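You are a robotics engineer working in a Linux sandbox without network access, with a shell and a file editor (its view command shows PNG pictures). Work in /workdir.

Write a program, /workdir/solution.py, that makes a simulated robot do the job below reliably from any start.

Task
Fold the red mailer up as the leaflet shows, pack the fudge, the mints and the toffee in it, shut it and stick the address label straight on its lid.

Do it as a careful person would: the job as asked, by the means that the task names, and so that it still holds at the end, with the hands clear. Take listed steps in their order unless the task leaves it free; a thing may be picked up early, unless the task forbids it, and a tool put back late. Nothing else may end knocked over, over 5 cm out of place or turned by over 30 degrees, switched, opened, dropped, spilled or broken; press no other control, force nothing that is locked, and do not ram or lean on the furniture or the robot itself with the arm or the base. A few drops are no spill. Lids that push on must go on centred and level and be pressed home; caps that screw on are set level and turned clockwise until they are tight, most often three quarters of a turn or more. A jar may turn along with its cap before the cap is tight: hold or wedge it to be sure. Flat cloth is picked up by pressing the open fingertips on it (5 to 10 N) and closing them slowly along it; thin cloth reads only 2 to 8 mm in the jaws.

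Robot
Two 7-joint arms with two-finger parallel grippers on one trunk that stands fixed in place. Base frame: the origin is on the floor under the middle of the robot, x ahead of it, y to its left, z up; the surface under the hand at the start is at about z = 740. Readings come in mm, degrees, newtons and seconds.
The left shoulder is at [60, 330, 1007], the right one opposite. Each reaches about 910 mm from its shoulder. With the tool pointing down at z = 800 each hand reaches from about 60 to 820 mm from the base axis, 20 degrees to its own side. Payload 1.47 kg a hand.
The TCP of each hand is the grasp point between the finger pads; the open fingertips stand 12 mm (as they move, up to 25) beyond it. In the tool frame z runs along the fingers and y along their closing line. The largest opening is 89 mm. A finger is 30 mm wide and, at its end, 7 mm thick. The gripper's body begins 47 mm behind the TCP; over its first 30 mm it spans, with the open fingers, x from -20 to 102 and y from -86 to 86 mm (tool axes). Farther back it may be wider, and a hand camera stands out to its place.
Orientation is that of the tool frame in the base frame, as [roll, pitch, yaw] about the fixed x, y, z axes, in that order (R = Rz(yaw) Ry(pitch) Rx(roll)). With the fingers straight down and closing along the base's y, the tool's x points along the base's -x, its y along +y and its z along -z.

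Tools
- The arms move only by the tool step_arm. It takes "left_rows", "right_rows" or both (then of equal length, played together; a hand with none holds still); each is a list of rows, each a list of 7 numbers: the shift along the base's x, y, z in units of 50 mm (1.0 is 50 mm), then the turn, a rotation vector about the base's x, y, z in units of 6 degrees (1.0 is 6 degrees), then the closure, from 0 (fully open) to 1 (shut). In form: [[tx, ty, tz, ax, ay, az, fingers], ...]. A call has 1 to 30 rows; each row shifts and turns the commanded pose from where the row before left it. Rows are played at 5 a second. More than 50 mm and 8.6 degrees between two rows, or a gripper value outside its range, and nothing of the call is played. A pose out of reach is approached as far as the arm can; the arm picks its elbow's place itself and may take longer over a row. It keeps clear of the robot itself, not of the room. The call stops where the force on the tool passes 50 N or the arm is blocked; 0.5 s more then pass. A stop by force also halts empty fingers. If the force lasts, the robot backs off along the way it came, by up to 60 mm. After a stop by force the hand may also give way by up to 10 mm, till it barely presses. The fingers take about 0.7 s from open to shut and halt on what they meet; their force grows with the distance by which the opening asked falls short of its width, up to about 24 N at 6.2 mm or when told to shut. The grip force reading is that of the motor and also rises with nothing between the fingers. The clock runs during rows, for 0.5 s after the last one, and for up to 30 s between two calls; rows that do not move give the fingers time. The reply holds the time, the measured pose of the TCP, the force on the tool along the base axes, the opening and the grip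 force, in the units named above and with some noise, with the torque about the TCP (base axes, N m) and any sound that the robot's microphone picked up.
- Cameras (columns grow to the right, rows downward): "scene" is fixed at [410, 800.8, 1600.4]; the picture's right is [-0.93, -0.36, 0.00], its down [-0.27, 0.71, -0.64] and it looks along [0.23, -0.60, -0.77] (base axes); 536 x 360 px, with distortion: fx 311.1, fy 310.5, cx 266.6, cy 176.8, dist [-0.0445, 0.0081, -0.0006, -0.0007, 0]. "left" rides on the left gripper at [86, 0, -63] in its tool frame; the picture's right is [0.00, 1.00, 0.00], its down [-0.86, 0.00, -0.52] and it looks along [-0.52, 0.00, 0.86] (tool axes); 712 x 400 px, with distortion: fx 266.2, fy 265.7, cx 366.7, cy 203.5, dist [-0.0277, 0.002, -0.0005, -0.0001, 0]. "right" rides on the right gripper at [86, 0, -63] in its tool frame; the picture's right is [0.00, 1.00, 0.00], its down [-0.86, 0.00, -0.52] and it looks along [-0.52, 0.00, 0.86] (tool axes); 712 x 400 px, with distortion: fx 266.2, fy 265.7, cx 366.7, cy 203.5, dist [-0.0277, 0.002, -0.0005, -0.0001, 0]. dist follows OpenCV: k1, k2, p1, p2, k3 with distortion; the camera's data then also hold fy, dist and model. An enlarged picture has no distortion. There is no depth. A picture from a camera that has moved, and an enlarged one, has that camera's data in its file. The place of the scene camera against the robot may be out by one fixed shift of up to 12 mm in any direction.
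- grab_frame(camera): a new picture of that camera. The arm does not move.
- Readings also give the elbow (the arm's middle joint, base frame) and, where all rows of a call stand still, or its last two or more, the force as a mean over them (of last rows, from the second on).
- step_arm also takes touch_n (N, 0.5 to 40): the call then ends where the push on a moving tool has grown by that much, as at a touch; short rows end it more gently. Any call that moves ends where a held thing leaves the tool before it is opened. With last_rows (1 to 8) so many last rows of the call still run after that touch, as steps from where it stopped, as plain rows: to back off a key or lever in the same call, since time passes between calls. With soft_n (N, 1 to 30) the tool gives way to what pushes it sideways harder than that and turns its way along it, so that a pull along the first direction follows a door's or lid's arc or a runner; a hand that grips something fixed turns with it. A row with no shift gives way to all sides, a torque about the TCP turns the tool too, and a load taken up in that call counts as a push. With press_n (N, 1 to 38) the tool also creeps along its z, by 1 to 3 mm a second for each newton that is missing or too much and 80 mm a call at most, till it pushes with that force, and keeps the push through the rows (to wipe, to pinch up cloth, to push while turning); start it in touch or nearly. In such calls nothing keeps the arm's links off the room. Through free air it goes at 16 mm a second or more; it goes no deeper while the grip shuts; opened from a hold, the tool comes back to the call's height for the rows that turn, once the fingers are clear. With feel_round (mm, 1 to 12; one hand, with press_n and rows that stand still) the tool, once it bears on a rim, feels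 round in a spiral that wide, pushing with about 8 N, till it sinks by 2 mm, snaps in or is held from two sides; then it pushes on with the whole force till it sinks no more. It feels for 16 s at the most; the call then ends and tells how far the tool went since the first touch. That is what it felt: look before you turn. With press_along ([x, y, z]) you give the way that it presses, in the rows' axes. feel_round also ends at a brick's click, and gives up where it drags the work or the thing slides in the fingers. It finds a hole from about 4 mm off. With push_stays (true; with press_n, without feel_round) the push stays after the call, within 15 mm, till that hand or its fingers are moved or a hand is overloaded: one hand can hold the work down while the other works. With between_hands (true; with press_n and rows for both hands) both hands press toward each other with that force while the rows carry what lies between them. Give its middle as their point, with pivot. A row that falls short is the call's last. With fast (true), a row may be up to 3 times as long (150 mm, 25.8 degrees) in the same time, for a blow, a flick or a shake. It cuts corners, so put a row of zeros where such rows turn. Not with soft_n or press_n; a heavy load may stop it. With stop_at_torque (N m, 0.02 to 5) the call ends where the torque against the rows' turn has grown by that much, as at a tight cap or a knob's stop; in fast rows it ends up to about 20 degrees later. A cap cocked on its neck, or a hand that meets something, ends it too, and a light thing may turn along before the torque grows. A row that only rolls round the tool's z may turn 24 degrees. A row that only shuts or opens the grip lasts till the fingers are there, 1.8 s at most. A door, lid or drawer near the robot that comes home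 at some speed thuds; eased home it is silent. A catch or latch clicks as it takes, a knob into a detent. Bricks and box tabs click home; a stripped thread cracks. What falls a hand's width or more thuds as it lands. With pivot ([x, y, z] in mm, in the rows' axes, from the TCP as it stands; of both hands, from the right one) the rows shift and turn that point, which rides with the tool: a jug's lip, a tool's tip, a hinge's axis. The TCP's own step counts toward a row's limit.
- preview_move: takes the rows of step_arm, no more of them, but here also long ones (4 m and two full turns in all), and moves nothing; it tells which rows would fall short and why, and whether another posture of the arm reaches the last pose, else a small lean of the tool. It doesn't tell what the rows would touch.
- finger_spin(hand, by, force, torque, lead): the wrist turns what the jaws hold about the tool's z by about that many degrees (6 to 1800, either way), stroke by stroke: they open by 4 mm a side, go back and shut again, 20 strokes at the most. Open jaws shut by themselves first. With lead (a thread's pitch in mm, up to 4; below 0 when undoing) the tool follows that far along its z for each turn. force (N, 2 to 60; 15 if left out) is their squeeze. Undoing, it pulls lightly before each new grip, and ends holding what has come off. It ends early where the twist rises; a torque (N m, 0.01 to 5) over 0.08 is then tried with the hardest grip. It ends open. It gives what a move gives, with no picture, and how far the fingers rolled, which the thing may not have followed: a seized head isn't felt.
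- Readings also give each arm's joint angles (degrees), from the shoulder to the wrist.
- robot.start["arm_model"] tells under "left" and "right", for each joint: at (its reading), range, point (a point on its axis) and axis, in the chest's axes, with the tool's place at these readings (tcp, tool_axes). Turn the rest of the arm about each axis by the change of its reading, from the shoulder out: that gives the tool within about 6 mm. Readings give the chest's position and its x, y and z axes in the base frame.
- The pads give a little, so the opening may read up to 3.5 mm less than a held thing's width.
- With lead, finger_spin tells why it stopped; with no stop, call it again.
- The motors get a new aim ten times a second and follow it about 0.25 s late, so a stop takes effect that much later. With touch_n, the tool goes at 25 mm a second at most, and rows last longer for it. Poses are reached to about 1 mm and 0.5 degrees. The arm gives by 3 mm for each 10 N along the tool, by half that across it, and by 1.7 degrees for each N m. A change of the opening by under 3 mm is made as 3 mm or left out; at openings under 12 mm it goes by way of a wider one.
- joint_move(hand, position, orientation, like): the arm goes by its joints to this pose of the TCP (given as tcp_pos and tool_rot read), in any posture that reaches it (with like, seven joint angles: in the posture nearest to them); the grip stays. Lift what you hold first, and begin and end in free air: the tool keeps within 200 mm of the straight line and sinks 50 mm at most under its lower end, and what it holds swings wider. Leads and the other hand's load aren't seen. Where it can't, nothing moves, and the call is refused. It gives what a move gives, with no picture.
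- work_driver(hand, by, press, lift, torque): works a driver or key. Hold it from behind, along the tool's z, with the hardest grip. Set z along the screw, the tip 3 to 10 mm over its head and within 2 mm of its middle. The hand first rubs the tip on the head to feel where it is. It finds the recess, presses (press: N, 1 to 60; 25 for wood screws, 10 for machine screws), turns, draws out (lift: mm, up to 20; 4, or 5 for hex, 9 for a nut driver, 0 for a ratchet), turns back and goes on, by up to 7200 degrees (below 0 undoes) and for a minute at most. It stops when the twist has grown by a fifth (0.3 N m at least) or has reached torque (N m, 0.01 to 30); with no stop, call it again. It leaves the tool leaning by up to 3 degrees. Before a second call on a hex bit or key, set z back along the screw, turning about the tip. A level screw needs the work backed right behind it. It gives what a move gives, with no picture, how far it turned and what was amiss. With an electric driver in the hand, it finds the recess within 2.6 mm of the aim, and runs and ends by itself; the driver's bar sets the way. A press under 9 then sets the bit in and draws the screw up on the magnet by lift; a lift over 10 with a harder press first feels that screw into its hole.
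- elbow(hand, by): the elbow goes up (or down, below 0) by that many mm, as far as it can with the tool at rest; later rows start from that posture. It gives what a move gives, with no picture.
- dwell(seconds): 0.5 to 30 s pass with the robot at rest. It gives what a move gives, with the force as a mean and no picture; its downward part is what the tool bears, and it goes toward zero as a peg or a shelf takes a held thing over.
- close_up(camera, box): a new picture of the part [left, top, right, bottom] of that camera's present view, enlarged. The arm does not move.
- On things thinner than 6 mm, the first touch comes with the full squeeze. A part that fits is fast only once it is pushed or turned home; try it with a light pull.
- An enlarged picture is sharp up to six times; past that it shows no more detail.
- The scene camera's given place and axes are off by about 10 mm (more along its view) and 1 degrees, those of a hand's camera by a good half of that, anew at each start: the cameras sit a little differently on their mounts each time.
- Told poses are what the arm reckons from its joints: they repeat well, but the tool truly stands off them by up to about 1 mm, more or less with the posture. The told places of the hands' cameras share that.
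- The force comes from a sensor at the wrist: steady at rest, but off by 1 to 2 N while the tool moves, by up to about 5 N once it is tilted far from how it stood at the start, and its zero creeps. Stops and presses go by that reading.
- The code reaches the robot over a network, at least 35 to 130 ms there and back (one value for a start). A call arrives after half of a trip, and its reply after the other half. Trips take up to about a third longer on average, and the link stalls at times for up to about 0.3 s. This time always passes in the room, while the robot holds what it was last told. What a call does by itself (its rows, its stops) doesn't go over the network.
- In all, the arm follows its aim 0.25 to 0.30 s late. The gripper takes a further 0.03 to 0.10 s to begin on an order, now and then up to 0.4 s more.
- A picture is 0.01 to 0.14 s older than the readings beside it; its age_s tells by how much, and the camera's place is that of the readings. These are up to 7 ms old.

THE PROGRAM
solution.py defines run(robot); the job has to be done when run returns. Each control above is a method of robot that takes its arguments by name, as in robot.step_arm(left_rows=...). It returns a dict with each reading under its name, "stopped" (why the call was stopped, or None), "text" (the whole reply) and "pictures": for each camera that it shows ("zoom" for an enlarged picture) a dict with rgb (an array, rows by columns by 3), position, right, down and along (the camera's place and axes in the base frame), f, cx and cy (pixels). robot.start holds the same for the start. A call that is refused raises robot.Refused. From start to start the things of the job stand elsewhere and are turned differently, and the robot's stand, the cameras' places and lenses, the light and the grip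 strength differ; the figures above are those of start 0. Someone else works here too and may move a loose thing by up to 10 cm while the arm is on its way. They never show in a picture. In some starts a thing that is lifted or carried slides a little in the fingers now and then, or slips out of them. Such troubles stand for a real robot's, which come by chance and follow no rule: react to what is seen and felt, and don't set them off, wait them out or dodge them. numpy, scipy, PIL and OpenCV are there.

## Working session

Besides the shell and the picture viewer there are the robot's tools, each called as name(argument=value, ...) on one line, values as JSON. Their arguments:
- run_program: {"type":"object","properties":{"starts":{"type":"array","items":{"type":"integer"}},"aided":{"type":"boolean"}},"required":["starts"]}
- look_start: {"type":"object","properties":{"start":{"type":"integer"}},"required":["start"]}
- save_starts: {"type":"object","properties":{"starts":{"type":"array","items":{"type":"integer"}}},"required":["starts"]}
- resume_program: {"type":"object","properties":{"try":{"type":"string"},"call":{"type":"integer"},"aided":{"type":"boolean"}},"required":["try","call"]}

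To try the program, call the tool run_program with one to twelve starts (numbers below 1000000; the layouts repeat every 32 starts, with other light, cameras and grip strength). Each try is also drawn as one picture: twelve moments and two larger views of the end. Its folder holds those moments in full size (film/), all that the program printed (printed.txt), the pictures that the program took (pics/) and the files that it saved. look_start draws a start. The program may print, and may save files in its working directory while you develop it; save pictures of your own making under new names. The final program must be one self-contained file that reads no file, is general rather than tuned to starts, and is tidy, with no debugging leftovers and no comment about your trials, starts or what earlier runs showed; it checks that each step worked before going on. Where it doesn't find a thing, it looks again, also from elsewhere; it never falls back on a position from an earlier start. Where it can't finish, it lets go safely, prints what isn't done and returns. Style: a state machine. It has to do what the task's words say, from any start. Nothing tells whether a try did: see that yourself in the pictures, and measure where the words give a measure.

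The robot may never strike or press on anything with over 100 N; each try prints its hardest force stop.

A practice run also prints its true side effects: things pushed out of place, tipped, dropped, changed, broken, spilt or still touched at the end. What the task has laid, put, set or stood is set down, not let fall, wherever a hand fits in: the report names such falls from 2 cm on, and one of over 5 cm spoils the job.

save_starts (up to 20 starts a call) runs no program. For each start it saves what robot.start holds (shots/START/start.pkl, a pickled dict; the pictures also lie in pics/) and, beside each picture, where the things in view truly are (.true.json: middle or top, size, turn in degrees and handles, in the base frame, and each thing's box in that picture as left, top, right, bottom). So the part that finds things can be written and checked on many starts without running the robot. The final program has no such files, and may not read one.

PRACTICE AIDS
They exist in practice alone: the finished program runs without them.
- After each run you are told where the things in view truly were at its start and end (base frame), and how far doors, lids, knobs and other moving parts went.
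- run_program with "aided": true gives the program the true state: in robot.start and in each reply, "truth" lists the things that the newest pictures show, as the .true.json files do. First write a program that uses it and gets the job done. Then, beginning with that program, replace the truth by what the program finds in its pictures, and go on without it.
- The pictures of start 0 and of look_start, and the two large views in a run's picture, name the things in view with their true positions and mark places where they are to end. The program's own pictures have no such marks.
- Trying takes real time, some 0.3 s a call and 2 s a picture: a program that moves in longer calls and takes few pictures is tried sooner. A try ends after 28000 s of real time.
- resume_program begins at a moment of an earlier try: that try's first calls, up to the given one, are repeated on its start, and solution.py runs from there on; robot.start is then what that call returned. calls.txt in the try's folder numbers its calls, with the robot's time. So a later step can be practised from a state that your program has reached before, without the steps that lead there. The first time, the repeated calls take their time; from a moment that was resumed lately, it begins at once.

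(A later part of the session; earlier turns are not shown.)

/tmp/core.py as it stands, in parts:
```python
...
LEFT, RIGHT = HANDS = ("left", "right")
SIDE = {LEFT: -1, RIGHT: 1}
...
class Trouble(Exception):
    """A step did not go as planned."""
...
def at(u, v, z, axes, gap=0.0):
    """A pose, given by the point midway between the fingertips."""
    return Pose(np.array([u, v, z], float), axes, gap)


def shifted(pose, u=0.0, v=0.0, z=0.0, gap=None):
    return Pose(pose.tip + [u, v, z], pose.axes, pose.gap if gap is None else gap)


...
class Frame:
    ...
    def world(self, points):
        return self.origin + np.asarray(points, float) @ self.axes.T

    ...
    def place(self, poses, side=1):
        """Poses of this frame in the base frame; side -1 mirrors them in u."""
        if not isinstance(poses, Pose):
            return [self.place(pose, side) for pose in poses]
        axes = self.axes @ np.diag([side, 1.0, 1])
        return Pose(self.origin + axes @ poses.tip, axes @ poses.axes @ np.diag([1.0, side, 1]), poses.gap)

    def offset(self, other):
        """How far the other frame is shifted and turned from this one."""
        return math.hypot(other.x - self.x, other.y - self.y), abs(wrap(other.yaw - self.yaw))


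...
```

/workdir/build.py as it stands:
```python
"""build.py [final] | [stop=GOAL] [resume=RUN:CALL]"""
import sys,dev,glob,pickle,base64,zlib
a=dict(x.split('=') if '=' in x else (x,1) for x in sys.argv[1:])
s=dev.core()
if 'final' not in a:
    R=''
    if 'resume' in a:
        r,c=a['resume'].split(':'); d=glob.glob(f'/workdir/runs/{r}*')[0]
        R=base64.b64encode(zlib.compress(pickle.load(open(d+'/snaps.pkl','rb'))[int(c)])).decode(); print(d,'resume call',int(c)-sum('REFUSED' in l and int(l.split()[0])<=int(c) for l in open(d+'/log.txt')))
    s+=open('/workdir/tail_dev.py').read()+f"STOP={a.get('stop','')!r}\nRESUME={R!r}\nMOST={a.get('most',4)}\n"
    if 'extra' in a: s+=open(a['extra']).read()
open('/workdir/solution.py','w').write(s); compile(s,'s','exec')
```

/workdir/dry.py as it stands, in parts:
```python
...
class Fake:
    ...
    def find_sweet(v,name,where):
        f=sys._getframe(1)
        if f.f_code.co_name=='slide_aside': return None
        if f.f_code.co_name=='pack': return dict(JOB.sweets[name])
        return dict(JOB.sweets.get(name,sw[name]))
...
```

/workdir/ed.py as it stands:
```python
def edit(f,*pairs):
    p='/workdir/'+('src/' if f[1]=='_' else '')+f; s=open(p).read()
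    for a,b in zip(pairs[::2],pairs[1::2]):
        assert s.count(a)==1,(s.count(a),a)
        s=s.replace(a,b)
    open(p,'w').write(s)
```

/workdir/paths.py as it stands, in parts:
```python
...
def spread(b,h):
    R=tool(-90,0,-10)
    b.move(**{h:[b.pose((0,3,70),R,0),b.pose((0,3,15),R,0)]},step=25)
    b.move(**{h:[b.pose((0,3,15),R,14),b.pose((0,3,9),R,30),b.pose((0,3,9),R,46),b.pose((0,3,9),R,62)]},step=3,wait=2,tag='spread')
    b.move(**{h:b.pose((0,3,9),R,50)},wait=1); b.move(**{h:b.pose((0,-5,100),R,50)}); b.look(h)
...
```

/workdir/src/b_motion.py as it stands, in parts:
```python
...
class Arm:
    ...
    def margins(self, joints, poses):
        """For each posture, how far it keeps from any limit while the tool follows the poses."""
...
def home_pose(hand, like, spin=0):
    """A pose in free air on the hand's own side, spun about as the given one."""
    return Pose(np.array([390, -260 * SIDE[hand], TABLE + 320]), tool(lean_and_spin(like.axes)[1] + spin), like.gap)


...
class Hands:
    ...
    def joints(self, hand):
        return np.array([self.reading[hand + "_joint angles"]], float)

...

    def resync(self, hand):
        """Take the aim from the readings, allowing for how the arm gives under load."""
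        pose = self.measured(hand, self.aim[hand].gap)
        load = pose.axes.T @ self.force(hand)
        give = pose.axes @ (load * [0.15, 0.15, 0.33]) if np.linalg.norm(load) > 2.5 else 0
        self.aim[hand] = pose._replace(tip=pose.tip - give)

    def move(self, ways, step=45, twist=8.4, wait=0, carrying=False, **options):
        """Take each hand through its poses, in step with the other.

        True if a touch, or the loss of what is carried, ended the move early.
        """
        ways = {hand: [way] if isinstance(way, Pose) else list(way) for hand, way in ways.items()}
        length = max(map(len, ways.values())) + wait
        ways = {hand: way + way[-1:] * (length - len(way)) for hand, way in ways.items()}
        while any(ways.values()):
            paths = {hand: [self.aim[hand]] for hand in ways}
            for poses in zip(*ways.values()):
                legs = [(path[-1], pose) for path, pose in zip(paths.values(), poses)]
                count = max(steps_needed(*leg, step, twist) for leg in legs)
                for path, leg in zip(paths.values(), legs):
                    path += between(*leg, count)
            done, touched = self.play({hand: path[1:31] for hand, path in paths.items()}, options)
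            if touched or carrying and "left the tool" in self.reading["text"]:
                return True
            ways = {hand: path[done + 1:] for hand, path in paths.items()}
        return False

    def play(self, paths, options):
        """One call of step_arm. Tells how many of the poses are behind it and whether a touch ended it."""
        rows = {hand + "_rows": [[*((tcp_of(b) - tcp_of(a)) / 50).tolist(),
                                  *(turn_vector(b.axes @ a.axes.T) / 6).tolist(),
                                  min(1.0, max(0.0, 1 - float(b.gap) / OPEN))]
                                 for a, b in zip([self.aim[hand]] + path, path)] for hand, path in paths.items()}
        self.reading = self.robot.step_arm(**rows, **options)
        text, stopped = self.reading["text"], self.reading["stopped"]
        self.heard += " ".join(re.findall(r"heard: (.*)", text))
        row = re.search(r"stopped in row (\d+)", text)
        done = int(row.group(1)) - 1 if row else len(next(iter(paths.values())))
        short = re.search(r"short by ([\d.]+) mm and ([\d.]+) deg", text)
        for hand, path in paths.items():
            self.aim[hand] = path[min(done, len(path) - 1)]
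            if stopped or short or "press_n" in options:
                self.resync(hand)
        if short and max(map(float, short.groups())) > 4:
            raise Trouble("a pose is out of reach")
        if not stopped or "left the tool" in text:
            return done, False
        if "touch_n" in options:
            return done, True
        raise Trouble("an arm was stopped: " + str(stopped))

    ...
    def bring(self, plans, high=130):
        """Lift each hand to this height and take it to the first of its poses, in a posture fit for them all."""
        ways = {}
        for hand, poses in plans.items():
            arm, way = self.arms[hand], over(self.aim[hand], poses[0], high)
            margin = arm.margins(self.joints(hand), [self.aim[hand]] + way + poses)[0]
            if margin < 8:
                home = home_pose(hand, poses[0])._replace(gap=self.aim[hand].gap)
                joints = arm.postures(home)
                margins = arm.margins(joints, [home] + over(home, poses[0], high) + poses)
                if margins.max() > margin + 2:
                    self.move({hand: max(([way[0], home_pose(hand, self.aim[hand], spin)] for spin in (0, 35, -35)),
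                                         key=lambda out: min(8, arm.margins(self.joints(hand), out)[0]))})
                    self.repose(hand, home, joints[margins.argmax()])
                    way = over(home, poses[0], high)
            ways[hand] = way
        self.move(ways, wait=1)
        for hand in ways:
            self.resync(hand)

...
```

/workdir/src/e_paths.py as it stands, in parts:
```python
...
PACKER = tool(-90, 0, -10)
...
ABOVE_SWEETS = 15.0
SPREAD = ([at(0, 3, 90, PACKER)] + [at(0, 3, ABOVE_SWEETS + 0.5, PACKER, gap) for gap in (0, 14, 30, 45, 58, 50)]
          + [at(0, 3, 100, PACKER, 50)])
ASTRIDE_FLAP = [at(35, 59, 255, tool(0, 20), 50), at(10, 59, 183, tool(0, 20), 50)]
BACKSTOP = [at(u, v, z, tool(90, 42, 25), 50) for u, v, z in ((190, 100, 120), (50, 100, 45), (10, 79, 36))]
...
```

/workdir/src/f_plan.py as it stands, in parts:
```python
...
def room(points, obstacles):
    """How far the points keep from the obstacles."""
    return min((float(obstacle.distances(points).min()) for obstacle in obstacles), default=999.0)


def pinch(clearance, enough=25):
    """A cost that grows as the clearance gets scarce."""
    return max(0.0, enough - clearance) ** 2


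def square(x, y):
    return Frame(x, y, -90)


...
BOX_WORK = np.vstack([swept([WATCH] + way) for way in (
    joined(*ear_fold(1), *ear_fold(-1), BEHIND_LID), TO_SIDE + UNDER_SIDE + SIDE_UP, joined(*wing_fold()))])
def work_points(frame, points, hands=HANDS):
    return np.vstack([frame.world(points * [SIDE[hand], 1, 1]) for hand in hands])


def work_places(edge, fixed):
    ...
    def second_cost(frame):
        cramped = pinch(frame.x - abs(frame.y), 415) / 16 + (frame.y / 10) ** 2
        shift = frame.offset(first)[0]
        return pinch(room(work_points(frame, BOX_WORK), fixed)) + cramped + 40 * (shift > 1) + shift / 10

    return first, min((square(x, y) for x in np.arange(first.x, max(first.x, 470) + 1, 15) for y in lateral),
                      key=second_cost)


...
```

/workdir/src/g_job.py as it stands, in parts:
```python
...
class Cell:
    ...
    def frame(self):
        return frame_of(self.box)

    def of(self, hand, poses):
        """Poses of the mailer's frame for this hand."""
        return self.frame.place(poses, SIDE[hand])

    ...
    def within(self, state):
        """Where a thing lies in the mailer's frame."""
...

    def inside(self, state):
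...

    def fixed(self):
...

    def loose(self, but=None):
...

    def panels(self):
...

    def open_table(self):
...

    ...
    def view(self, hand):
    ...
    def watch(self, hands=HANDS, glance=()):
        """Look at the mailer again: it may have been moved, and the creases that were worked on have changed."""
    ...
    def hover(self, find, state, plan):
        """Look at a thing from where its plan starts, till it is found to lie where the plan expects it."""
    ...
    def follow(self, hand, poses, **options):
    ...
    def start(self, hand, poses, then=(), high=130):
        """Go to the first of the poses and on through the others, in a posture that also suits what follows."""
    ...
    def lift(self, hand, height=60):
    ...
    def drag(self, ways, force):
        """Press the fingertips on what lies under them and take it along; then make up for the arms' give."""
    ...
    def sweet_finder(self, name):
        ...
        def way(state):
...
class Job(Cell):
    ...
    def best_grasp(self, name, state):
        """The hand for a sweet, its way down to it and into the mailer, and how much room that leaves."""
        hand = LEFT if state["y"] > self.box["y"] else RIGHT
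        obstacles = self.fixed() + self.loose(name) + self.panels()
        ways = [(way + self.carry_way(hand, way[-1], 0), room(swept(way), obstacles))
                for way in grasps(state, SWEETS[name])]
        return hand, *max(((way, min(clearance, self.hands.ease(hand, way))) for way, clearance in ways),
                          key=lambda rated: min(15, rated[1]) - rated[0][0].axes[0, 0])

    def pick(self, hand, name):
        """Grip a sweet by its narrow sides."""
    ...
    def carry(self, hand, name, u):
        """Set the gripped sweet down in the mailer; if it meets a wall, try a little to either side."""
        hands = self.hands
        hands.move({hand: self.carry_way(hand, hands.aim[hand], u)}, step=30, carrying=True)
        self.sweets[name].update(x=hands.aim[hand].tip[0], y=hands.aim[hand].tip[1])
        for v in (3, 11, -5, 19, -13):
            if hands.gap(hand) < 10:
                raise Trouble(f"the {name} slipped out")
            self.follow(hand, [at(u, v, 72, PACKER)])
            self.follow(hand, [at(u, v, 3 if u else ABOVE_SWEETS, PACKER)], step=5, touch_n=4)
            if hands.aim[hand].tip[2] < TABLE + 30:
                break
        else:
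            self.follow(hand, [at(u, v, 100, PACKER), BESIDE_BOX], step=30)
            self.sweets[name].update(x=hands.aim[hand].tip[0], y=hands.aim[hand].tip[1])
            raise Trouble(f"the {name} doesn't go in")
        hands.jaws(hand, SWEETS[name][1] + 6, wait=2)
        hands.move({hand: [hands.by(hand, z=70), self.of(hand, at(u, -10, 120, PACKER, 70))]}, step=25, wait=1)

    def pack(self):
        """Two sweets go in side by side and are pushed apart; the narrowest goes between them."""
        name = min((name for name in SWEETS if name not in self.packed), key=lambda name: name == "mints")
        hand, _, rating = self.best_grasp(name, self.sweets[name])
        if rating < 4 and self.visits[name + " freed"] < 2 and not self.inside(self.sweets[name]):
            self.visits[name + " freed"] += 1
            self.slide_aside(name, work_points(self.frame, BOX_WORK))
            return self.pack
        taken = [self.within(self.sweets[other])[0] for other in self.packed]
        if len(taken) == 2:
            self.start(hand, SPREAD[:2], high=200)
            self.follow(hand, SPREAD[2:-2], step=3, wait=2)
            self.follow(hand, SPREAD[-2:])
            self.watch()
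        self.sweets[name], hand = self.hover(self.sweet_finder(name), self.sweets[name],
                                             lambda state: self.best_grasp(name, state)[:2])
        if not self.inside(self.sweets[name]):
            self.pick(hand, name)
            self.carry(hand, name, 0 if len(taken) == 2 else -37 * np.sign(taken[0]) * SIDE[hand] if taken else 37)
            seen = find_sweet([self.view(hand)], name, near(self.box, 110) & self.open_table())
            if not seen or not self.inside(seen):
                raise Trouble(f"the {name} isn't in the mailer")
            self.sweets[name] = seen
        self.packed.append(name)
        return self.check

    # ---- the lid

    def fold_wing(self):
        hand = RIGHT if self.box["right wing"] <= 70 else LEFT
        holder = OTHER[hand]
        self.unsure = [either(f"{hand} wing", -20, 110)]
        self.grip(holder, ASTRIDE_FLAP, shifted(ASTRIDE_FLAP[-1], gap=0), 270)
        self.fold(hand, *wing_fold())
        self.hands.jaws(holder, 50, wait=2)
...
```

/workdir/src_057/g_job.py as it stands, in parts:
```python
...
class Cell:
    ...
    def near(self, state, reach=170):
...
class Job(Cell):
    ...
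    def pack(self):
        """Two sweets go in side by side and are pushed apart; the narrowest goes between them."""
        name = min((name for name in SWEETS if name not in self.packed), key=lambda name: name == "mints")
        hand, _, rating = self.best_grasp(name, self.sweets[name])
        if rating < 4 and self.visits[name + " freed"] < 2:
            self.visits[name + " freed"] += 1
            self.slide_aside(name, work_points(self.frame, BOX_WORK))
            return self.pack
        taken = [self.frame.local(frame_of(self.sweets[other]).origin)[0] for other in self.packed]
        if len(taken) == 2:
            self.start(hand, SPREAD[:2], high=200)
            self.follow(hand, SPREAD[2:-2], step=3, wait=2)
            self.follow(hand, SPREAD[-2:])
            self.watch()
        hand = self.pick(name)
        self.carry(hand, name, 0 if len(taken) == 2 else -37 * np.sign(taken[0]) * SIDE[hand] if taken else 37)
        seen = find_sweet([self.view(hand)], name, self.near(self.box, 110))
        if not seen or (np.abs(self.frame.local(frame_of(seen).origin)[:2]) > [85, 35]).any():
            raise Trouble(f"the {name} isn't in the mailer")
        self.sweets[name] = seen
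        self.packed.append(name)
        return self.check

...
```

```bash
cd /workdir && cat > /tmp/e2.py <<'EOF'
from ed import edit
edit('f_plan.py','''        shift = frame.offset(first)[0]
        return pinch(room(work_points(frame, BOX_WORK), fixed)) + cramped + 40 * (shift > 1) + shift / 10

    return first, min((square(x, y) for x in np.arange(first.x, max(first.x, 470) + 1, 15) for y in lateral),
                      key=second_cost)
''','''        return pinch(room(work_points(frame, BOX_WORK), fixed)) + cramped + frame.offset(first)[0] / 10

    depths = np.arange(first.x + 12, max(first.x + 13, 480), 15)
    return first, min((square(x, y) for x in depths for y in lateral), key=second_cost)
''')
edit('g_job.py','''        hand = LEFT if state["y"] > self.box["y"] else RIGHT
        obstacles = self.fixed() + self.loose(name) + self.panels()
''','''        hand = LEFT if state["y"] > self.box["y"] else RIGHT
        if self.inside(state):
            return hand, self.of(hand, [OVER_BOX]), math.inf
        obstacles = self.fixed() + self.loose(name) + self.panels()
''',
'''self.of(hand, at(u, -10, 120, PACKER, 70))''','''self.of(hand, shifted(OVER_BOX, u))''',
''' and self.visits[name + " freed"] < 2 and not self.inside(self.sweets[name]):''',''' and self.visits[name + " freed"] < 2:''',
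'''        taken = [self.within(self.sweets[other])[0] for other in self.packed]
        if len(taken) == 2:
            self.start(hand, SPREAD[:2], high=200)
            self.follow(hand, SPREAD[2:-2], step=3, wait=2)
            self.follow(hand, SPREAD[-2:])
            self.watch()
        self.sweets[name], hand = self.hover(self.sweet_finder(name), self.sweets[name],
                                             lambda state: self.best_grasp(name, state)[:2])
        if not self.inside(self.sweets[name]):
            self.pick(hand, name)
            self.carry(hand, name, 0 if len(taken) == 2 else -37 * np.sign(taken[0]) * SIDE[hand] if taken else 37)
            seen = find_sweet([self.view(hand)], name, near(self.box, 110) & self.open_table())
            if not seen or not self.inside(seen):
                raise Trouble(f"the {name} isn't in the mailer")
            self.sweets[name] = seen
        self.packed.append(name)
        return self.check
''','''        self.sweets[name], hand = self.hover(self.sweet_finder(name), self.sweets[name],
                                             lambda state: self.best_grasp(name, state)[:2])
        slot = self.slot(hand)
        if not self.inside(self.sweets[name]):
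            self.pick(hand, name)
            self.carry(hand, name, slot)
            seen = find_sweet([self.view(hand)], name, near(self.box, 110) & self.open_table())
            if not seen or not self.inside(seen):
                raise Trouble(f"the {name} isn't in the mailer")
            self.sweets[name] = seen
        self.settle(hand, name, slot)
        self.packed.append(name)
        if len(self.packed) == 2:
            self.follow(hand, SPREAD[:2], wait=2)
            if not self.follow(hand, SPREAD[2:3], step=5, touch_n=6):
                self.follow(hand, SPREAD[3:-2], step=3, wait=2)
                self.follow(hand, SPREAD[-2:-1], wait=1)
            self.lift(hand, 85)
        return self.check
''',
'''    def pack(self):
''','''    def slot(self, hand):
        """Where the next sweet goes, as this hand's u."""
        taken = [self.within(self.sweets[name])[0] * SIDE[hand] for name in self.packed]
        return 37 if not taken else -math.copysign(37, taken[0]) if len(taken) == 1 else 0

    def settle(self, hand, name, slot):
        """A sweet that has fallen into the mailer is slid to its place."""
        u, v = self.within(self.sweets[name]) * [SIDE[hand], 1]
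        if abs(u - slot) > 9 and not (slot and 1 < u / slot < 1.65):
            above = at(np.clip(u, -60, 60), np.clip(v, -15, 15), 90, PACKER)
            self.follow(hand, [above, shifted(above, z=-50)], wait=1)
            self.follow(hand, [shifted(above, z=-70)], step=5, touch_n=3)
            self.drag({hand: self.of(hand, [shifted(above, slot - u, 3 - v)])}, 4)
            self.sweets[name].update(zip("xy", self.frame.world([slot * SIDE[hand], 3, 0])))

    def pack(self):
''')
edit('e_paths.py','''SPREAD = ([at(0, 3, 90, PACKER)] + [at(0, 3, ABOVE_SWEETS + 0.5, PACKER, gap) for gap in (0, 14, 30, 45, 58, 50)]
          + [at(0, 3, 100, PACKER, 50)])
''','''OVER_BOX = at(0, -10, 120, PACKER, 70)
SPREAD = [at(0, 3, ABOVE_SWEETS + z, PACKER, gap) for z, gap in ((70, 0), (15, 0), (0.5, 0), (0.5, 58), (0.5, 50))]
''')
edit('g_job.py','''            self.follow(hand, SPREAD[:2], wait=2)
            if not self.follow(hand, SPREAD[2:3], step=5, touch_n=6):
                self.follow(hand, SPREAD[3:-2], step=3, wait=2)
                self.follow(hand, SPREAD[-2:-1], wait=1)
            self.lift(hand, 85)
        return self.check
''','''            self.spread(hand)
        return self.check
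''','''    def pack(self):
''','''    def spread(self, hand):
        """The fingertips go between two sweets and push them apart, as far as leaves room for the lid's wings."""
        self.follow(hand, SPREAD[:2], wait=2)
        if not self.follow(hand, SPREAD[2:3], step=5, touch_n=6):
            self.follow(hand, SPREAD[3:-1], step=3, wait=2)
            self.follow(hand, SPREAD[-1:], wait=1)
        self.lift(hand, 85)

    def pack(self):
''')
edit('e_paths.py','''((70, 0), (15, 0), (0.5, 0), (0.5, 58), (0.5, 50))]''','''(
    (70, 0), (15, 0), (0.5, 0), (0.5, 14), (0.5, 30), (0.5, 45), (0.5, 58), (0.5, 50))]''')
EOF
PYTHONPATH=.:$PYTHONPATH python3 /tmp/e2.py; nproc; (for k in 0 1 2 3; do python3 dry.py $(seq $k 4 31) > /tmp/dry$k.txt 2>&1 & done; wait; cat /tmp/dry[0-3].txt | grep -v "^The mailer" | sort -n)
```

```text
2
0 calls 258 clock 693 reposes 25 B 462 0 {} 22s
1 calls 270 clock 721 reposes 27 B 364 20 {'fold_ears:lroom': -9, 'shut_lid:lreach': -8} 32s
2 calls 260 clock 703 reposes 27 B 412 0 {} 24s
3 calls 264 clock 698 reposes 22 B 513 40 {'pack:rroom': 3} 26s
4 calls 262 clock 715 reposes 28 B 424 0 {} 27s
5 calls 254 clock 673 reposes 22 B 462 10 {'stick_label:rreach': -5} 22s
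6 calls 269 clock 715 reposes 27 B 437 30 {} 29s
7 calls 273 clock 765 reposes 32 B 412 0 {} 28s
8 calls 254 clock 672 reposes 22 B 512 0 {} 20s
9 calls 262 clock 709 reposes 27 B 407 0 {} 21s
10 calls 262 clock 716 reposes 27 B 412 0 {} 21s
11 calls 281 clock 719 reposes 23 B 477 70 {'pack:rroom': 2} 28s
12 calls 249 clock 679 reposes 25 B 512 0 {} 19s
13 calls 277 clock 725 reposes 27 B 409 0 {} 32s
14 calls 276 clock 748 reposes 28 B 412 0 {} 27s
15 calls 273 clock 746 reposes 29 B 412 0 {'place_blank:rroom': -1} 24s
16 calls 278 clock 741 reposes 28 B 437 20 {'place_blank:rreach': -2} 30s
17 calls 270 clock 731 reposes 28 B 427 90 {} 26s
18 calls 256 clock 674 reposes 21 B 462 -40 {} 22s
19 calls 255 clock 673 reposes 22 B 462 0 {} 22s
20 calls 261 clock 682 reposes 21 B 512 0 {} 25s
21 calls 267 clock 710 reposes 27 B 412 0 {} 26s
22 calls 278 clock 737 reposes 28 B 407 0 {'pack:rroom': -2} 28s
23 calls 249 clock 682 reposes 24 B 412 0 {} 20s
24 calls 260 clock 683 reposes 20 B 562 10 {} 23s
25 calls 254 clock 668 reposes 20 B 462 0 {} 20s
26 calls 275 clock 725 reposes 26 B 412 0 {} 28s
27 calls 271 clock 724 reposes 29 B 412 60 {} 25s
28 calls 255 clock 677 reposes 23 B 461 0 {} 18s
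29 calls 257 clock 692 reposes 25 B 512 0 {} 14s
30 calls 261 clock 708 reposes 27 B 422 0 {} 14s
31 calls 258 clock 697 reposes 26 B 412 0 {} 17s
```

```bash
cd /workdir && cat > /tmp/e3.py <<'EOF'
from ed import edit
edit('f_plan.py','''        cramped = pinch(frame.x - abs(frame.y), 415) / 16 + (frame.y / 10) ** 2
''','''        cramped = pinch(frame.x - abs(frame.y), 415) / 16 + (frame.y / 10) ** 2 + pinch(frame.x - first.x, 12) / 2
''','''np.arange(first.x + 12, max(first.x + 13, 480), 15)''','''np.arange(first.x, max(first.x + 13, 480), 12)''')
EOF
PYTHONPATH=.:$PYTHONPATH python3 /tmp/e3.py; (V=1 python3 dry.py 1 5 16 > /tmp/dry0.txt & V=1 python3 dry.py 15 22 11 3 > /tmp/dry1.txt; wait; cat /tmp/dry[01].txt | grep -v "^The mailer")
```

```text
1 calls 266 clock 710 reposes 25 B 352 0 {'fold_ears:lroom': -1} 13s
right ['bring:317', 'stick_label:1700'] [ 74. -16. -61. 121. -18.  58. 175.] [ 533. -270. 1006.]
5 calls 254 clock 673 reposes 22 B 462 10 {'stick_label:rreach': -5} 10s
right ['drag:1224', 'place_blank:1402'] [110.  -5. -73. 155.   4.  22. 123.] [338. -93. 791.]
16 calls 278 clock 741 reposes 28 B 434 20 {'place_blank:rreach': -2} 14s
15 calls 273 clock 746 reposes 29 B 412 0 {'place_blank:rroom': -1} 11s
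22 calls 278 clock 737 reposes 28 B 410 0 {'pack:rroom': -2} 13s
11 calls 281 clock 719 reposes 23 B 474 70 {'pack:rroom': 2} 13s
3 calls 264 clock 698 reposes 22 B 513 40 {'pack:rroom': 3} 10s
```

```bash
cd /workdir && cat > /tmp/e4.py <<'EOF'
from ed import edit
edit('b_motion.py','''    def move(self, ways, step=45, twist=8.4, wait=0, carrying=False, **options):''','''    def move(self, ways, step=45, twist=8.4, wait=0, carrying=False, exact=True, **options):''',
'''            if touched or carrying and "left the tool" in self.reading["text"]:
''','''            if exact and self.shortfall() > 4:
                raise Trouble("a pose is out of reach")
            if touched or carrying and "left the tool" in self.reading["text"]:
''',
'''        short = re.search(r"short by ([\\d.]+) mm and ([\\d.]+) deg", text)
''','',
'''            if stopped or short or "press_n" in options:
                self.resync(hand)
        if short and max(map(float, short.groups())) > 4:
            raise Trouble("a pose is out of reach")
''','''            if stopped or self.shortfall() or "press_n" in options:
                self.resync(hand)
''',
'''    def resync(self, hand):''','''    def shortfall(self):
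        """By how many mm or degrees the last move missed a pose that was out of reach."""
        misses = re.findall(r"short by ([\\d.]+) mm and ([\\d.]+) deg", self.reading["text"])
        return max((float(miss) for pair in misses for miss in pair), default=0.0)

    def resync(self, hand):''',
'''                    self.move({hand: max(([way[0], home_pose(hand, self.aim[hand], spin)] for spin in (0, 35, -35)),
                                         key=lambda out: min(8, arm.margins(self.joints(hand), out)[0]))})
''','''                    out = max(([way[0], home_pose(hand, self.aim[hand], spin)] for spin in (0, 35, -35)),
                              key=lambda out: min(8, arm.margins(self.joints(hand), out)[0]))
                    self.move({hand: out}, exact=False)
''',
'''        self.move(ways, wait=1)
        for hand in ways:
''','''        self.move(ways, wait=1, exact=False)
        if self.shortfall():
            self.move({hand: way[-1] for hand, way in ways.items()}, wait=1)
        for hand in ways:
''')
EOF
PYTHONPATH=.:$PYTHONPATH python3 /tmp/e4.py; python3 dry.py 5; python3 build.py most=6
```

```text
The mailer is packed, shut and labelled.
5 calls 254 clock 673 reposes 22 B 462 10 {'stick_label:rreach': -5} 9s
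```

run_program(starts=[4,6,9,10,12,13,17,18,14,28], aided=true)

```text
start 4: the program ran to its end; ended at 812 s after 369 calls; force stops 0; side effects: none; picture: runs/063_start4/film.png
truly, at the start (base frame, mm): red mailer middle [411.0, -45.0, 741.0], turned -61.0 degrees; fudge middle [419.0, 270.0, 749.0], turned -141.0 degrees; red mailer inside top [414.0, -43.0, 743.0], turned -61.0 degrees; mints middle [574.0, 265.0, 749.0], turned -159.0 degrees; toffee middle [344.0, -304.0, 749.0], turned -110.0 degrees; address label middle [680.0, -353.0, 810.0], turned -82.0 degrees; red mailer left outer wall middle [347.0, 72.0, 741.0], turned to -0.0 degrees (shut 90.0, open 0.0); red mailer left wall top middle [332.0, 100.0, 741.0], turned to 0.0 degrees (shut 90.0, open 0.0); red mailer left back ear middle [427.0, 107.0, 741.0], turned to 0.0 degrees (shut 90.0, open 0.0); red mailer right front ear middle [395.0, -197.0, 741.0], turned to -0.0 degrees (shut 90.0, open 0.0); red mailer left inner wall middle [317.0, 128.0, 741.0], turned to 0.0 degrees (shut 90.0, open 0.0); red mailer right outer wall middle [474.0, -161.0, 741.0], turned to -0.0 degrees (shut 90.0, open 0.0); red mailer right wall top middle [489.0, -190.0, 741.0], turned to 0.0 degrees (shut 90.0, open 0.0); red mailer right inner wall middle [505.0, -218.0, 741.0], turned to 0.0 degrees (shut 90.0, open 0.0); red mailer left front ear middle [274.0, 25.0, 741.0], turned to -0.0 degrees (shut 90.0, open 0.0); red mailer front wall middle [334.0, -87.0, 741.0], turned to 0.0 degrees (shut 90.0, open 0.0)
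truly, at the end (base frame, mm): address label middle [410.0, -20.0, 799.0], turned -91.0 degrees; red mailer right wall top middle [406.0, -102.0, 800.0], turned to 88.8 degrees (shut 90.0, open 0.0); red mailer left wall top middle [410.0, 99.0, 800.0], turned to 89.9 degrees (shut 90.0, open 0.0); red mailer right outer wall middle [406.0, -105.0, 771.0], turned to 89.5 degrees (shut 90.0, open 0.0); red mailer left outer wall middle [410.0, 102.0, 771.0], turned to 89.5 degrees (shut 90.0, open 0.0); red mailer right lid wing middle [406.0, -93.0, 776.0], turned to 89.9 degrees (shut 90.0, open 0.0); red mailer left lid wing middle [410.0, 91.0, 776.0], turned to 90.1 degrees (shut 90.0, open 0.0); red mailer right inner wall middle [406.0, -98.0, 771.0], turned to 90.5 degrees (shut 90.0, open 0.0); red mailer left inner wall middle [410.0, 95.0, 771.0], turned to 89.4 degrees (shut 90.0, open 0.0); red mailer lid middle [409.0, -1.0, 797.0], turned to 91.5 degrees (shut 90.0, open 0.0); red mailer front wall middle [349.0, 0.0, 770.0], turned to 89.3 degrees (shut 90.0, open 0.0); red mailer back wall middle [467.0, -3.0, 771.0], turned to 90.8 degrees (shut 90.0, open 0.0); label stand middle [689.0, -351.0, 775.0], turned -82.0 degrees; mailer leaflet middle [768.0, 280.0, 873.0], turned -86.0 degrees
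truly, parts that move: red mailer left outer wall turns from 90 (shut) to 0 (open) degrees: -0 at the start, -0 to 90.4 on the way, 89.5 at the end; red mailer left wall top turns from 90 (shut) to 0 (open) degrees: 0 at the start, 0 to 90.2 on the way, 89.9 at the end; red mailer left back ear turns from 90 (shut) to 0 (open) degrees: 0 at the start, -41.1 to 166.5 on the way, 89.5 at the end; red mailer right front ear turns from 90 (shut) to 0 (open) degrees: -0 at the start, -75.5 to 172 on the way, 89.5 at the end; red mailer left inner wall turns from 90 (shut) to 0 (open) degrees: 0 at the start, 0 to 99.3 on the way, 89.4 at the end; red mailer right outer wall turns from 90 (shut) to 0 (open) degrees: -0 at the start, -0.4 to 90.5 on the way, 89.5 at the end; red mailer right wall top turns from 90 (shut) to 0 (open) degrees: 0 at the start, -0.6 to 94.4 on the way, 88.8 at the end; red mailer right inner wall turns from 90 (shut) to 0 (open) degrees: 0 at the start, 0 to 109.9 on the way, 90.5 at the end
0 0s survey
9 9s clear_table
19 30s clear_table
19 30s place_blank
     met[87, 91, 90, 90] (355,-0,-88) err(0,1,0)
51 76s lift_lid
     met[80] (352,1,-85) err(1,2,-0) back=42/44
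67 121s crease_back
     met[91] (346,1,-84) err(0,2,0) back=86/86 Lbe=-19/-20 Rbe=-19/-20
82 158s crease_front
     met[91] (343,2,-87) err(-0,2,-1) front=85/85 Lfe=-36/-36 Rfe=-34/-36
103 210s fold_ears
     met[81, 87] (412,0,-90) err(1,1,0) Rfe=89/90 Rbe=89/88
131 279s fold_ears
     met[86] (413,-0,-90) err(0,2,-0) Lfe=90/90 Lbe=90/86
154 339s fold_side
     met[84] (414,-2,-90) err(-0,0,-0) Louter=90/90 Ltop=86/90 Linner=94/89
187 413s fold_side
     met[88] (414,-3,-91) err(0,-0,0) Router=90/90 Rtop=86/89 Rinner=94/90
223 491s pack
     met[85] (415,-4,-91) err(1,-1,0)
242 530s pack
     met[87] (415,-4,-91) err(1,-1,0)
264 573s pack
     met[85] (415,-4,-91) err(1,-1,0)
283 610s fold_wing
     met[88] (418,-3,-91) err(1,0,-0) Rwing=94/90
299 651s fold_wing
     met[86] (422,-3,-91) err(1,-1,-0) Lwing=90/90
315 692s shut_lid
     met[97] (412,-2,-91) err(1,-1,0) front=90/89 lid=89/91 flap=74/88
335 746s stick_label
     met[97] (411,0,-91) err(3,1,-0)
365 805s check_label
     met[84] (408,-2,-91) err(0,-1,-0)
The mailer is packed, shut and labelled.
end 369 811.9

start 6: the program ran to its end; ended at 841 s after 380 calls; force stops 0; side effects: none; picture: runs/063_start6/film.png
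truly, at the start (base frame, mm): red mailer middle [463.0, -13.0, 741.0], turned -87.0 degrees; fudge middle [530.0, 397.0, 749.0], turned 70.0 degrees; red mailer inside top [467.0, -13.0, 743.0], turned -87.0 degrees; mints middle [548.0, 286.0, 749.0], turned -75.0 degrees; toffee middle [424.0, -340.0, 749.0], turned -51.0 degrees; address label middle [585.0, -328.0, 810.0], turned -88.0 degrees; red mailer left lid wing middle [632.0, 109.0, 741.0], turned to 0.0 degrees (shut 90.0, open 0.0); mailer leaflet middle [793.0, 352.0, 873.0], turned -96.0 degrees; red mailer left back ear middle [543.0, 117.0, 741.0], turned to 0.0 degrees (shut 90.0, open 0.0); red mailer left inner wall middle [452.0, 183.0, 741.0], turned to 0.0 degrees (shut 90.0, open 0.0); red mailer left wall top middle [454.0, 151.0, 741.0], turned to 0.0 degrees (shut 90.0, open 0.0); red mailer right wall top middle [471.0, -178.0, 741.0], turned to 0.0 degrees (shut 90.0, open 0.0); red mailer right inner wall middle [473.0, -210.0, 741.0], turned to 0.0 degrees (shut 90.0, open 0.0); red mailer right front ear middle [383.0, -144.0, 741.0], turned to -0.0 degrees (shut 90.0, open 0.0); red mailer right outer wall middle [470.0, -146.0, 741.0], turned to -0.0 degrees (shut 90.0, open 0.0); red mailer left outer wall middle [456.0, 119.0, 741.0], turned to -0.0 degrees (shut 90.0, open 0.0)
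truly, at the end (base frame, mm): address label middle [449.0, 7.0, 799.0], turned -89.0 degrees; red mailer left wall top middle [447.0, 130.0, 800.0], turned to 88.0 degrees (shut 90.0, open 0.0); red mailer left outer wall middle [447.0, 133.0, 771.0], turned to 89.5 degrees (shut 90.0, open 0.0); red mailer left lid wing middle [448.0, 122.0, 776.0], turned to 89.9 degrees (shut 90.0, open 0.0); red mailer left inner wall middle [448.0, 126.0, 771.0], turned to 91.2 degrees (shut 90.0, open 0.0); red mailer right wall top middle [451.0, -71.0, 800.0], turned to 89.7 degrees (shut 90.0, open 0.0); label stand middle [594.0, -328.0, 775.0], turned -89.0 degrees; red mailer right outer wall middle [451.0, -74.0, 771.0], turned to 89.5 degrees (shut 90.0, open 0.0); red mailer right lid wing middle [451.0, -63.0, 776.0], turned to 89.8 degrees (shut 90.0, open 0.0); red mailer right inner wall middle [451.0, -67.0, 771.0], turned to 89.6 degrees (shut 90.0, open 0.0); red mailer lid middle [450.0, 30.0, 797.0], turned to 91.5 degrees (shut 90.0, open 0.0); red mailer front wall middle [390.0, 29.0, 770.0], turned to 89.4 degrees (shut 90.0, open 0.0); red mailer tuck flap middle [393.0, 29.0, 769.0], turned to 88.0 degrees (shut 90.0, open 0.0); red mailer back wall middle [508.0, 30.0, 771.0], turned to 90.8 degrees (shut 90.0, open 0.0)
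truly, parts that move: red mailer left lid wing turns from 90 (shut) to 0 (open) degrees: 0 at the start, 0 to 172 on the way, 89.9 at the end; red mailer left back ear turns from 90 (shut) to 0 (open) degrees: 0 at the start, -42.5 to 168.3 on the way, 89.5 at the end; red mailer left inner wall turns from 90 (shut) to 0 (open) degrees: 0 at the start, 0 to 105.4 on the way, 91.2 at the end; red mailer left wall top turns from 90 (shut) to 0 (open) degrees: 0 at the start, -0.6 to 88.5 on the way, 88 at the end; red mailer right wall top turns from 90 (shut) to 0 (open) degrees: 0 at the start, 0 to 94.9 on the way, 89.7 at the end; red mailer right inner wall turns from 90 (shut) to 0 (open) degrees: 0 at the start, 0 to 110.3 on the way, 89.6 at the end; red mailer right front ear turns from 90 (shut) to 0 (open) degrees: -0 at the start, -76.2 to 172 on the way, 89.5 at the end; red mailer right outer wall turns from 90 (shut) to 0 (open) degrees: -0 at the start, -0 to 90.4 on the way, 89.5 at the end
0 0s survey
11 15s clear_table
21 36s clear_table
31 51s clear_table
31 51s place_blank
     met[95, 96, 98, 96] (355,-0,-89) err(0,1,-0)
63 95s lift_lid
     met[92] (353,1,-88) err(-0,-0,0) back=43/44 lid=1/9
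77 136s crease_back
     met[95] (345,-1,-90) err(0,-1,0) back=86/86 lid=1/1 Lbe=-20/-21 Rbe=-20/-21
96 188s crease_front
     met[95] (343,1,-93) err(-0,-0,1) front=85/85 Lfe=-36/-36 Rfe=-36/-36
115 237s fold_ears
     met[85, 94] (448,30,-90) err(-0,-1,-0) Rfe=90/90 Rbe=90/88
143 307s fold_ears
     met[95] (448,31,-90) err(0,-0,-0) Lfe=90/90 Lbe=90/87
166 368s fold_side
     met[91] (447,30,-90) err(-1,-1,0) front=90/90 Louter=90/90 Ltop=86/88 Linner=94/91
199 440s fold_side
     met[91] (452,31,-89) err(1,1,0) Router=90/90 Rtop=86/90 Rinner=94/89
234 518s pack
     met[96] (451,30,-89) err(0,-0,0)
253 559s pack
     met[96] (451,30,-89) err(0,-0,0)
277 605s pack
     met[93] (451,30,-89) err(0,-0,0)
294 641s fold_wing
     met[93] (453,30,-89) err(0,-0,0) Rwing=89/90
310 682s fold_wing
     met[92] (456,30,-89) err(-0,-0,0) Lwing=90/90
326 723s shut_lid
     met[96] (451,31,-89) err(0,-0,0) lid=90/91 flap=74/88
346 775s stick_label
     met[98] (451,29,-89) err(2,-1,-0)
376 834s check_label
     met[96] (449,29,-89) err(-0,-1,-0)
The mailer is packed, shut and labelled.
end 380 841.0

start 9: the program ran to its end; ended at 963 s after 438 calls; force stops 0; side effects: none; picture: runs/063_start9/film.png
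truly, at the start (base frame, mm): red mailer middle [508.0, 33.0, 741.0], turned -112.0 degrees; fudge middle [361.0, 284.0, 749.0], turned 75.0 degrees; red mailer inside top [512.0, 31.0, 743.0], turned -112.0 degrees; mints middle [463.0, 297.0, 749.0], turned -9.0 degrees; toffee middle [489.0, -313.0, 749.0], turned -100.0 degrees; address label middle [653.0, -246.0, 810.0], turned -120.0 degrees; red mailer left front ear middle [474.0, 182.0, 741.0], turned to -0.0 degrees (shut 90.0, open 0.0); red mailer right inner wall middle [436.0, -150.0, 741.0], turned to 0.0 degrees (shut 90.0, open 0.0); red mailer right wall top middle [448.0, -121.0, 741.0], turned to 0.0 degrees (shut 90.0, open 0.0); red mailer left wall top middle [569.0, 186.0, 741.0], turned to 0.0 degrees (shut 90.0, open 0.0); red mailer left inner wall middle [581.0, 215.0, 741.0], turned to 0.0 degrees (shut 90.0, open 0.0); red mailer left outer wall middle [557.0, 156.0, 741.0], turned to -0.0 degrees (shut 90.0, open 0.0); red mailer right outer wall middle [460.0, -91.0, 741.0], turned to -0.0 degrees (shut 90.0, open 0.0); red mailer right back ear middle [543.0, -117.0, 741.0], turned to 0.0 degrees (shut 90.0, open 0.0); red mailer right front ear middle [381.0, -53.0, 741.0], turned to -0.0 degrees (shut 90.0, open 0.0); red mailer front wall middle [427.0, 65.0, 741.0], turned to 0.0 degrees (shut 90.0, open 0.0)
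truly, at the end (base frame, mm): address label middle [410.0, -18.0, 799.0], turned -93.0 degrees; red mailer left wall top middle [413.0, 101.0, 800.0], turned to 88.4 degrees (shut 90.0, open 0.0); red mailer right wall top middle [408.0, -99.0, 799.0], turned to 91.2 degrees (shut 90.0, open 0.0); red mailer left outer wall middle [413.0, 104.0, 771.0], turned to 89.5 degrees (shut 90.0, open 0.0); red mailer right outer wall middle [408.0, -103.0, 771.0], turned to 89.5 degrees (shut 90.0, open 0.0); red mailer left lid wing middle [413.0, 93.0, 776.0], turned to 89.5 degrees (shut 90.0, open 0.0); red mailer right lid wing middle [408.0, -91.0, 776.0], turned to 89.9 degrees (shut 90.0, open 0.0); red mailer left inner wall middle [413.0, 97.0, 771.0], turned to 90.9 degrees (shut 90.0, open 0.0); red mailer right inner wall middle [408.0, -95.0, 771.0], turned to 88.1 degrees (shut 90.0, open 0.0); red mailer lid middle [411.0, 1.0, 797.0], turned to 91.5 degrees (shut 90.0, open 0.0); label stand middle [661.0, -251.0, 775.0], turned -120.0 degrees; red mailer front wall middle [351.0, 2.0, 770.0], turned to 89.3 degrees (shut 90.0, open 0.0); red mailer back wall middle [469.0, -1.0, 771.0], turned to 90.8 degrees (shut 90.0, open 0.0)
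truly, parts that move: red mailer left front ear turns from 90 (shut) to 0 (open) degrees: -0 at the start, -75.8 to 172 on the way, 89.5 at the end; red mailer right inner wall turns from 90 (shut) to 0 (open) degrees: 0 at the start, 0 to 98.5 on the way, 88.1 at the end; red mailer right wall top turns from 90 (shut) to 0 (open) degrees: 0 at the start, -0.6 to 95.8 on the way, 91.2 at the end; red mailer left wall top turns from 90 (shut) to 0 (open) degrees: 0 at the start, 0 to 89.3 on the way, 88.4 at the end; red mailer left inner wall turns from 90 (shut) to 0 (open) degrees: 0 at the start, 0 to 105.1 on the way, 90.9 at the end; red mailer left outer wall turns from 90 (shut) to 0 (open) degrees: -0 at the start, -0 to 90.5 on the way, 89.5 at the end; red mailer right outer wall turns from 90 (shut) to 0 (open) degrees: -0 at the start, -0.1 to 90.4 on the way, 89.5 at the end; red mailer right back ear turns from 90 (shut) to 0 (open) degrees: 0 at the start, -38.5 to 168.2 on the way, 89.5 at the end
0 0s survey
9 10s clear_table
19 31s clear_table
19 31s place_blank
     met[95, 93, 98, 96, 97] (355,0,-92) err(1,-1,0)
59 89s lift_lid
     met[88] (353,-1,-93) err(1,-1,-0) back=42/44
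75 133s crease_back
     met[95] (344,0,-91) err(1,-1,0) back=86/86 Lbe=-19/-18 Rbe=-19/-18
94 184s crease_front
     met[94] (343,-2,-87) err(1,-2,-0) front=84/85 Lfe=-36/-36 Rfe=-36/-36
113 234s fold_ears
     met[82, 92] (413,2,-90) err(1,-0,0) Rfe=90/90 Rbe=89/87
139 298s fold_ears
     met[91] (415,0,-90) err(2,-2,-0) Lfe=90/91 Lbe=89/86
162 359s fold_side
     met[90] (416,-1,-90) err(1,-2,-0) front=88/90 Louter=90/90 Ltop=86/89 Linner=94/90
195 433s fold_side
     met[89] (417,-2,-91) err(-0,-3,0)
264 578s fold_side
     met[90] (417,-2,-90) err(0,-2,1) Router=90/90 Rtop=86/91 Rinner=94/88
292 642s pack
     met[95] (418,-0,-91) err(1,-0,0)
311 681s pack
     met[96] (418,-0,-91) err(1,-1,-1)
333 724s pack
     met[96] (418,-0,-91) err(1,-1,-1)
352 762s fold_wing
     met[92] (422,1,-91) err(2,-0,0) Rwing=75/90
368 803s fold_wing
     met[91] (425,1,-91) err(1,-0,0) Lwing=94/90
384 844s shut_lid
     met[97] (415,1,-91) err(1,-0,-0) back=90/91 lid=88/91 flap=73/88
404 897s stick_label
     met[99] (415,1,-92) err(5,0,0)
434 956s check_label
     met[81] (411,-0,-92) err(1,-1,0)
The mailer is packed, shut and labelled.
end 438 962.7

start 10: the program ran to its end; ended at 843 s after 390 calls; force stops 0; side effects: none; picture: runs/063_start10/film.png
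truly, at the start (base frame, mm): red mailer middle [502.0, 115.0, 741.0], turned -114.0 degrees; fudge middle [477.0, 410.0, 749.0], turned -41.0 degrees; red mailer inside top [506.0, 114.0, 743.0], turned -114.0 degrees; mints middle [634.0, 503.0, 749.0], turned 98.0 degrees; toffee middle [409.0, -132.0, 749.0], turned -3.0 degrees; address label middle [660.0, -145.0, 810.0], turned -93.0 degrees; red mailer left front ear middle [475.0, 266.0, 742.0], turned to -0.0 degrees (shut 90.0, open 0.0); red mailer left wall top middle [570.0, 266.0, 742.0], turned to -0.0 degrees (shut 90.0, open 0.0); red mailer left outer wall middle [556.0, 236.0, 742.0], turned to -0.0 degrees (shut 90.0, open 0.0); red mailer left inner wall middle [583.0, 295.0, 742.0], turned to -0.0 degrees (shut 90.0, open 0.0); red mailer front wall middle [422.0, 151.0, 741.0], turned to 0.0 degrees (shut 90.0, open 0.0); red mailer right wall top middle [434.0, -35.0, 741.0], turned to 0.0 degrees (shut 90.0, open 0.0); red mailer right outer wall middle [448.0, -6.0, 741.0], turned to 0.0 degrees (shut 90.0, open 0.0); red mailer right inner wall middle [421.0, -64.0, 741.0], turned to 0.0 degrees (shut 90.0, open 0.0); red mailer left back ear middle [633.0, 195.0, 741.0], turned to 0.0 degrees (shut 90.0, open 0.0); red mailer right back ear middle [529.0, -35.0, 741.0], turned to 0.0 degrees (shut 90.0, open 0.0)
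truly, at the end (base frame, mm): address label middle [411.0, -17.0, 799.0], turned -90.0 degrees; red mailer left wall top middle [415.0, 102.0, 800.0], turned to 88.3 degrees (shut 90.0, open 0.0); red mailer right wall top middle [413.0, -98.0, 800.0], turned to 89.8 degrees (shut 90.0, open 0.0); red mailer left outer wall middle [415.0, 106.0, 771.0], turned to 89.5 degrees (shut 90.0, open 0.0); red mailer left lid wing middle [415.0, 94.0, 776.0], turned to 89.8 degrees (shut 90.0, open 0.0); red mailer right outer wall middle [413.0, -101.0, 771.0], turned to 89.5 degrees (shut 90.0, open 0.0); red mailer left inner wall middle [415.0, 99.0, 771.0], turned to 91.0 degrees (shut 90.0, open 0.0); red mailer right lid wing middle [414.0, -90.0, 776.0], turned to 89.8 degrees (shut 90.0, open 0.0); red mailer right inner wall middle [413.0, -94.0, 771.0], turned to 89.5 degrees (shut 90.0, open 0.0); red mailer lid middle [415.0, 2.0, 797.0], turned to 91.5 degrees (shut 90.0, open 0.0); red mailer front wall middle [355.0, 2.0, 770.0], turned to 89.3 degrees (shut 90.0, open 0.0); red mailer tuck flap middle [358.0, 2.0, 769.0], turned to 88.0 degrees (shut 90.0, open 0.0); red mailer back wall middle [473.0, 2.0, 771.0], turned to 90.8 degrees (shut 90.0, open 0.0); label stand middle [669.0, -145.0, 775.0], turned -93.0 degrees
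truly, parts that move: red mailer left front ear turns from 90 (shut) to 0 (open) degrees: -0 at the start, -75.3 to 172 on the way, 89.5 at the end; red mailer left wall top turns from 90 (shut) to 0 (open) degrees: -0 at the start, -0 to 89.1 on the way, 88.3 at the end; red mailer left outer wall turns from 90 (shut) to 0 (open) degrees: -0 at the start, -0 to 90.4 on the way, 89.5 at the end; red mailer left inner wall turns from 90 (shut) to 0 (open) degrees: -0 at the start, -0 to 110.1 on the way, 91 at the end; red mailer front wall turns from 90 (shut) to 0 (open) degrees: 0 at the start, -4.8 to 160.4 on the way, 89.3 at the end; red mailer right wall top turns from 90 (shut) to 0 (open) degrees: 0 at the start, -0.5 to 95.7 on the way, 89.8 at the end; red mailer right outer wall turns from 90 (shut) to 0 (open) degrees: 0 at the start, -0.1 to 90.4 on the way, 89.5 at the end; red mailer right inner wall turns from 90 (shut) to 0 (open) degrees: 0 at the start, 0 to 110.6 on the way, 89.5 at the end
0 0s survey
11 18s clear_table
21 40s clear_table
21 40s place_blank
     met[96, 98, 97, 96, 98] (401,68,-90) err(-0,-1,-0)
62 98s lift_lid
     met[88] (398,67,-92) err(-0,-1,0) back=43/43
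76 139s crease_back
     met[94] (390,68,-89) err(-0,0,-0) back=85/86 Lbe=-18/-18 Rbe=-20/-18
91 176s crease_front
     met[92] (385,68,-87) err(-0,-0,0) front=84/85 Lfe=-36/-35 Rfe=-36/-35
112 229s fold_ears
     met[77, 94] (413,1,-90) err(-0,0,0) Rfe=89/90 Rbe=89/88
138 294s fold_ears
     met[90] (413,1,-90) err(-0,0,0) Lfe=90/90 Lbe=89/88
161 354s fold_side
     met[90] (415,0,-90) err(-0,-2,-0) Louter=90/90 Ltop=86/88 Linner=94/91
201 441s fold_side
     met[89] (419,1,-90) err(0,0,-1) front=88/90 Router=90/90 Rtop=86/90 Rinner=94/89
236 517s pack
pack: the fingers have landed on the fudge
240 527s recover
     met[94] (419,1,-90) err(-0,0,-1)
244 533s pack
     met[92] (419,1,-90) err(-0,0,-1)
263 570s pack
     met[88] (419,2,-90) err(-0,0,-1)
287 614s pack
     met[93] (419,1,-90) err(0,-1,-1)
304 649s fold_wing
     met[92] (421,2,-90) err(0,0,0) Rwing=95/90
320 689s fold_wing
     met[90] (424,2,-90) err(-0,0,0) Lwing=88/90
336 729s shut_lid
     met[96] (416,2,-90) err(-0,-0,-0) back=90/91 lid=89/91 flap=72/88
356 780s stick_label
     met[97] (416,2,-91) err(2,-0,-1)
386 837s check_label
     met[85] (414,2,-90) err(0,-0,-0)
The mailer is packed, shut and labelled.
end 390 843.1

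start 12: the program ran to its end; ended at 881 s after 381 calls; force stops 0; side effects: none; picture: runs/063_start12/film.png
truly, at the start (base frame, mm): red mailer middle [540.0, 12.0, 741.0], turned -73.0 degrees; fudge middle [686.0, 240.0, 749.0], turned 158.0 degrees; red mailer inside top [544.0, 13.0, 743.0], turned -73.0 degrees; mints middle [635.0, 387.0, 749.0], turned -16.0 degrees; toffee middle [614.0, -410.0, 749.0], turned -42.0 degrees; address label middle [797.0, -299.0, 810.0], turned -116.0 degrees; red mailer right front ear middle [495.0, -134.0, 741.0], turned to -0.0 degrees (shut 90.0, open 0.0); red mailer right inner wall middle [599.0, -176.0, 741.0], turned to 0.0 degrees (shut 90.0, open 0.0); red mailer right wall top middle [589.0, -145.0, 741.0], turned to 0.0 degrees (shut 90.0, open 0.0); red mailer right outer wall middle [580.0, -114.0, 741.0], turned to -0.0 degrees (shut 90.0, open 0.0); red mailer front wall middle [456.0, -14.0, 741.0], turned to 0.0 degrees (shut 90.0, open 0.0); red mailer right back ear middle [660.0, -82.0, 741.0], turned to 0.0 degrees (shut 90.0, open 0.0); red mailer left front ear middle [419.0, 106.0, 741.0], turned to -0.0 degrees (shut 90.0, open 0.0); red mailer back wall middle [624.0, 38.0, 741.0], turned to -0.0 degrees (shut 90.0, open 0.0)
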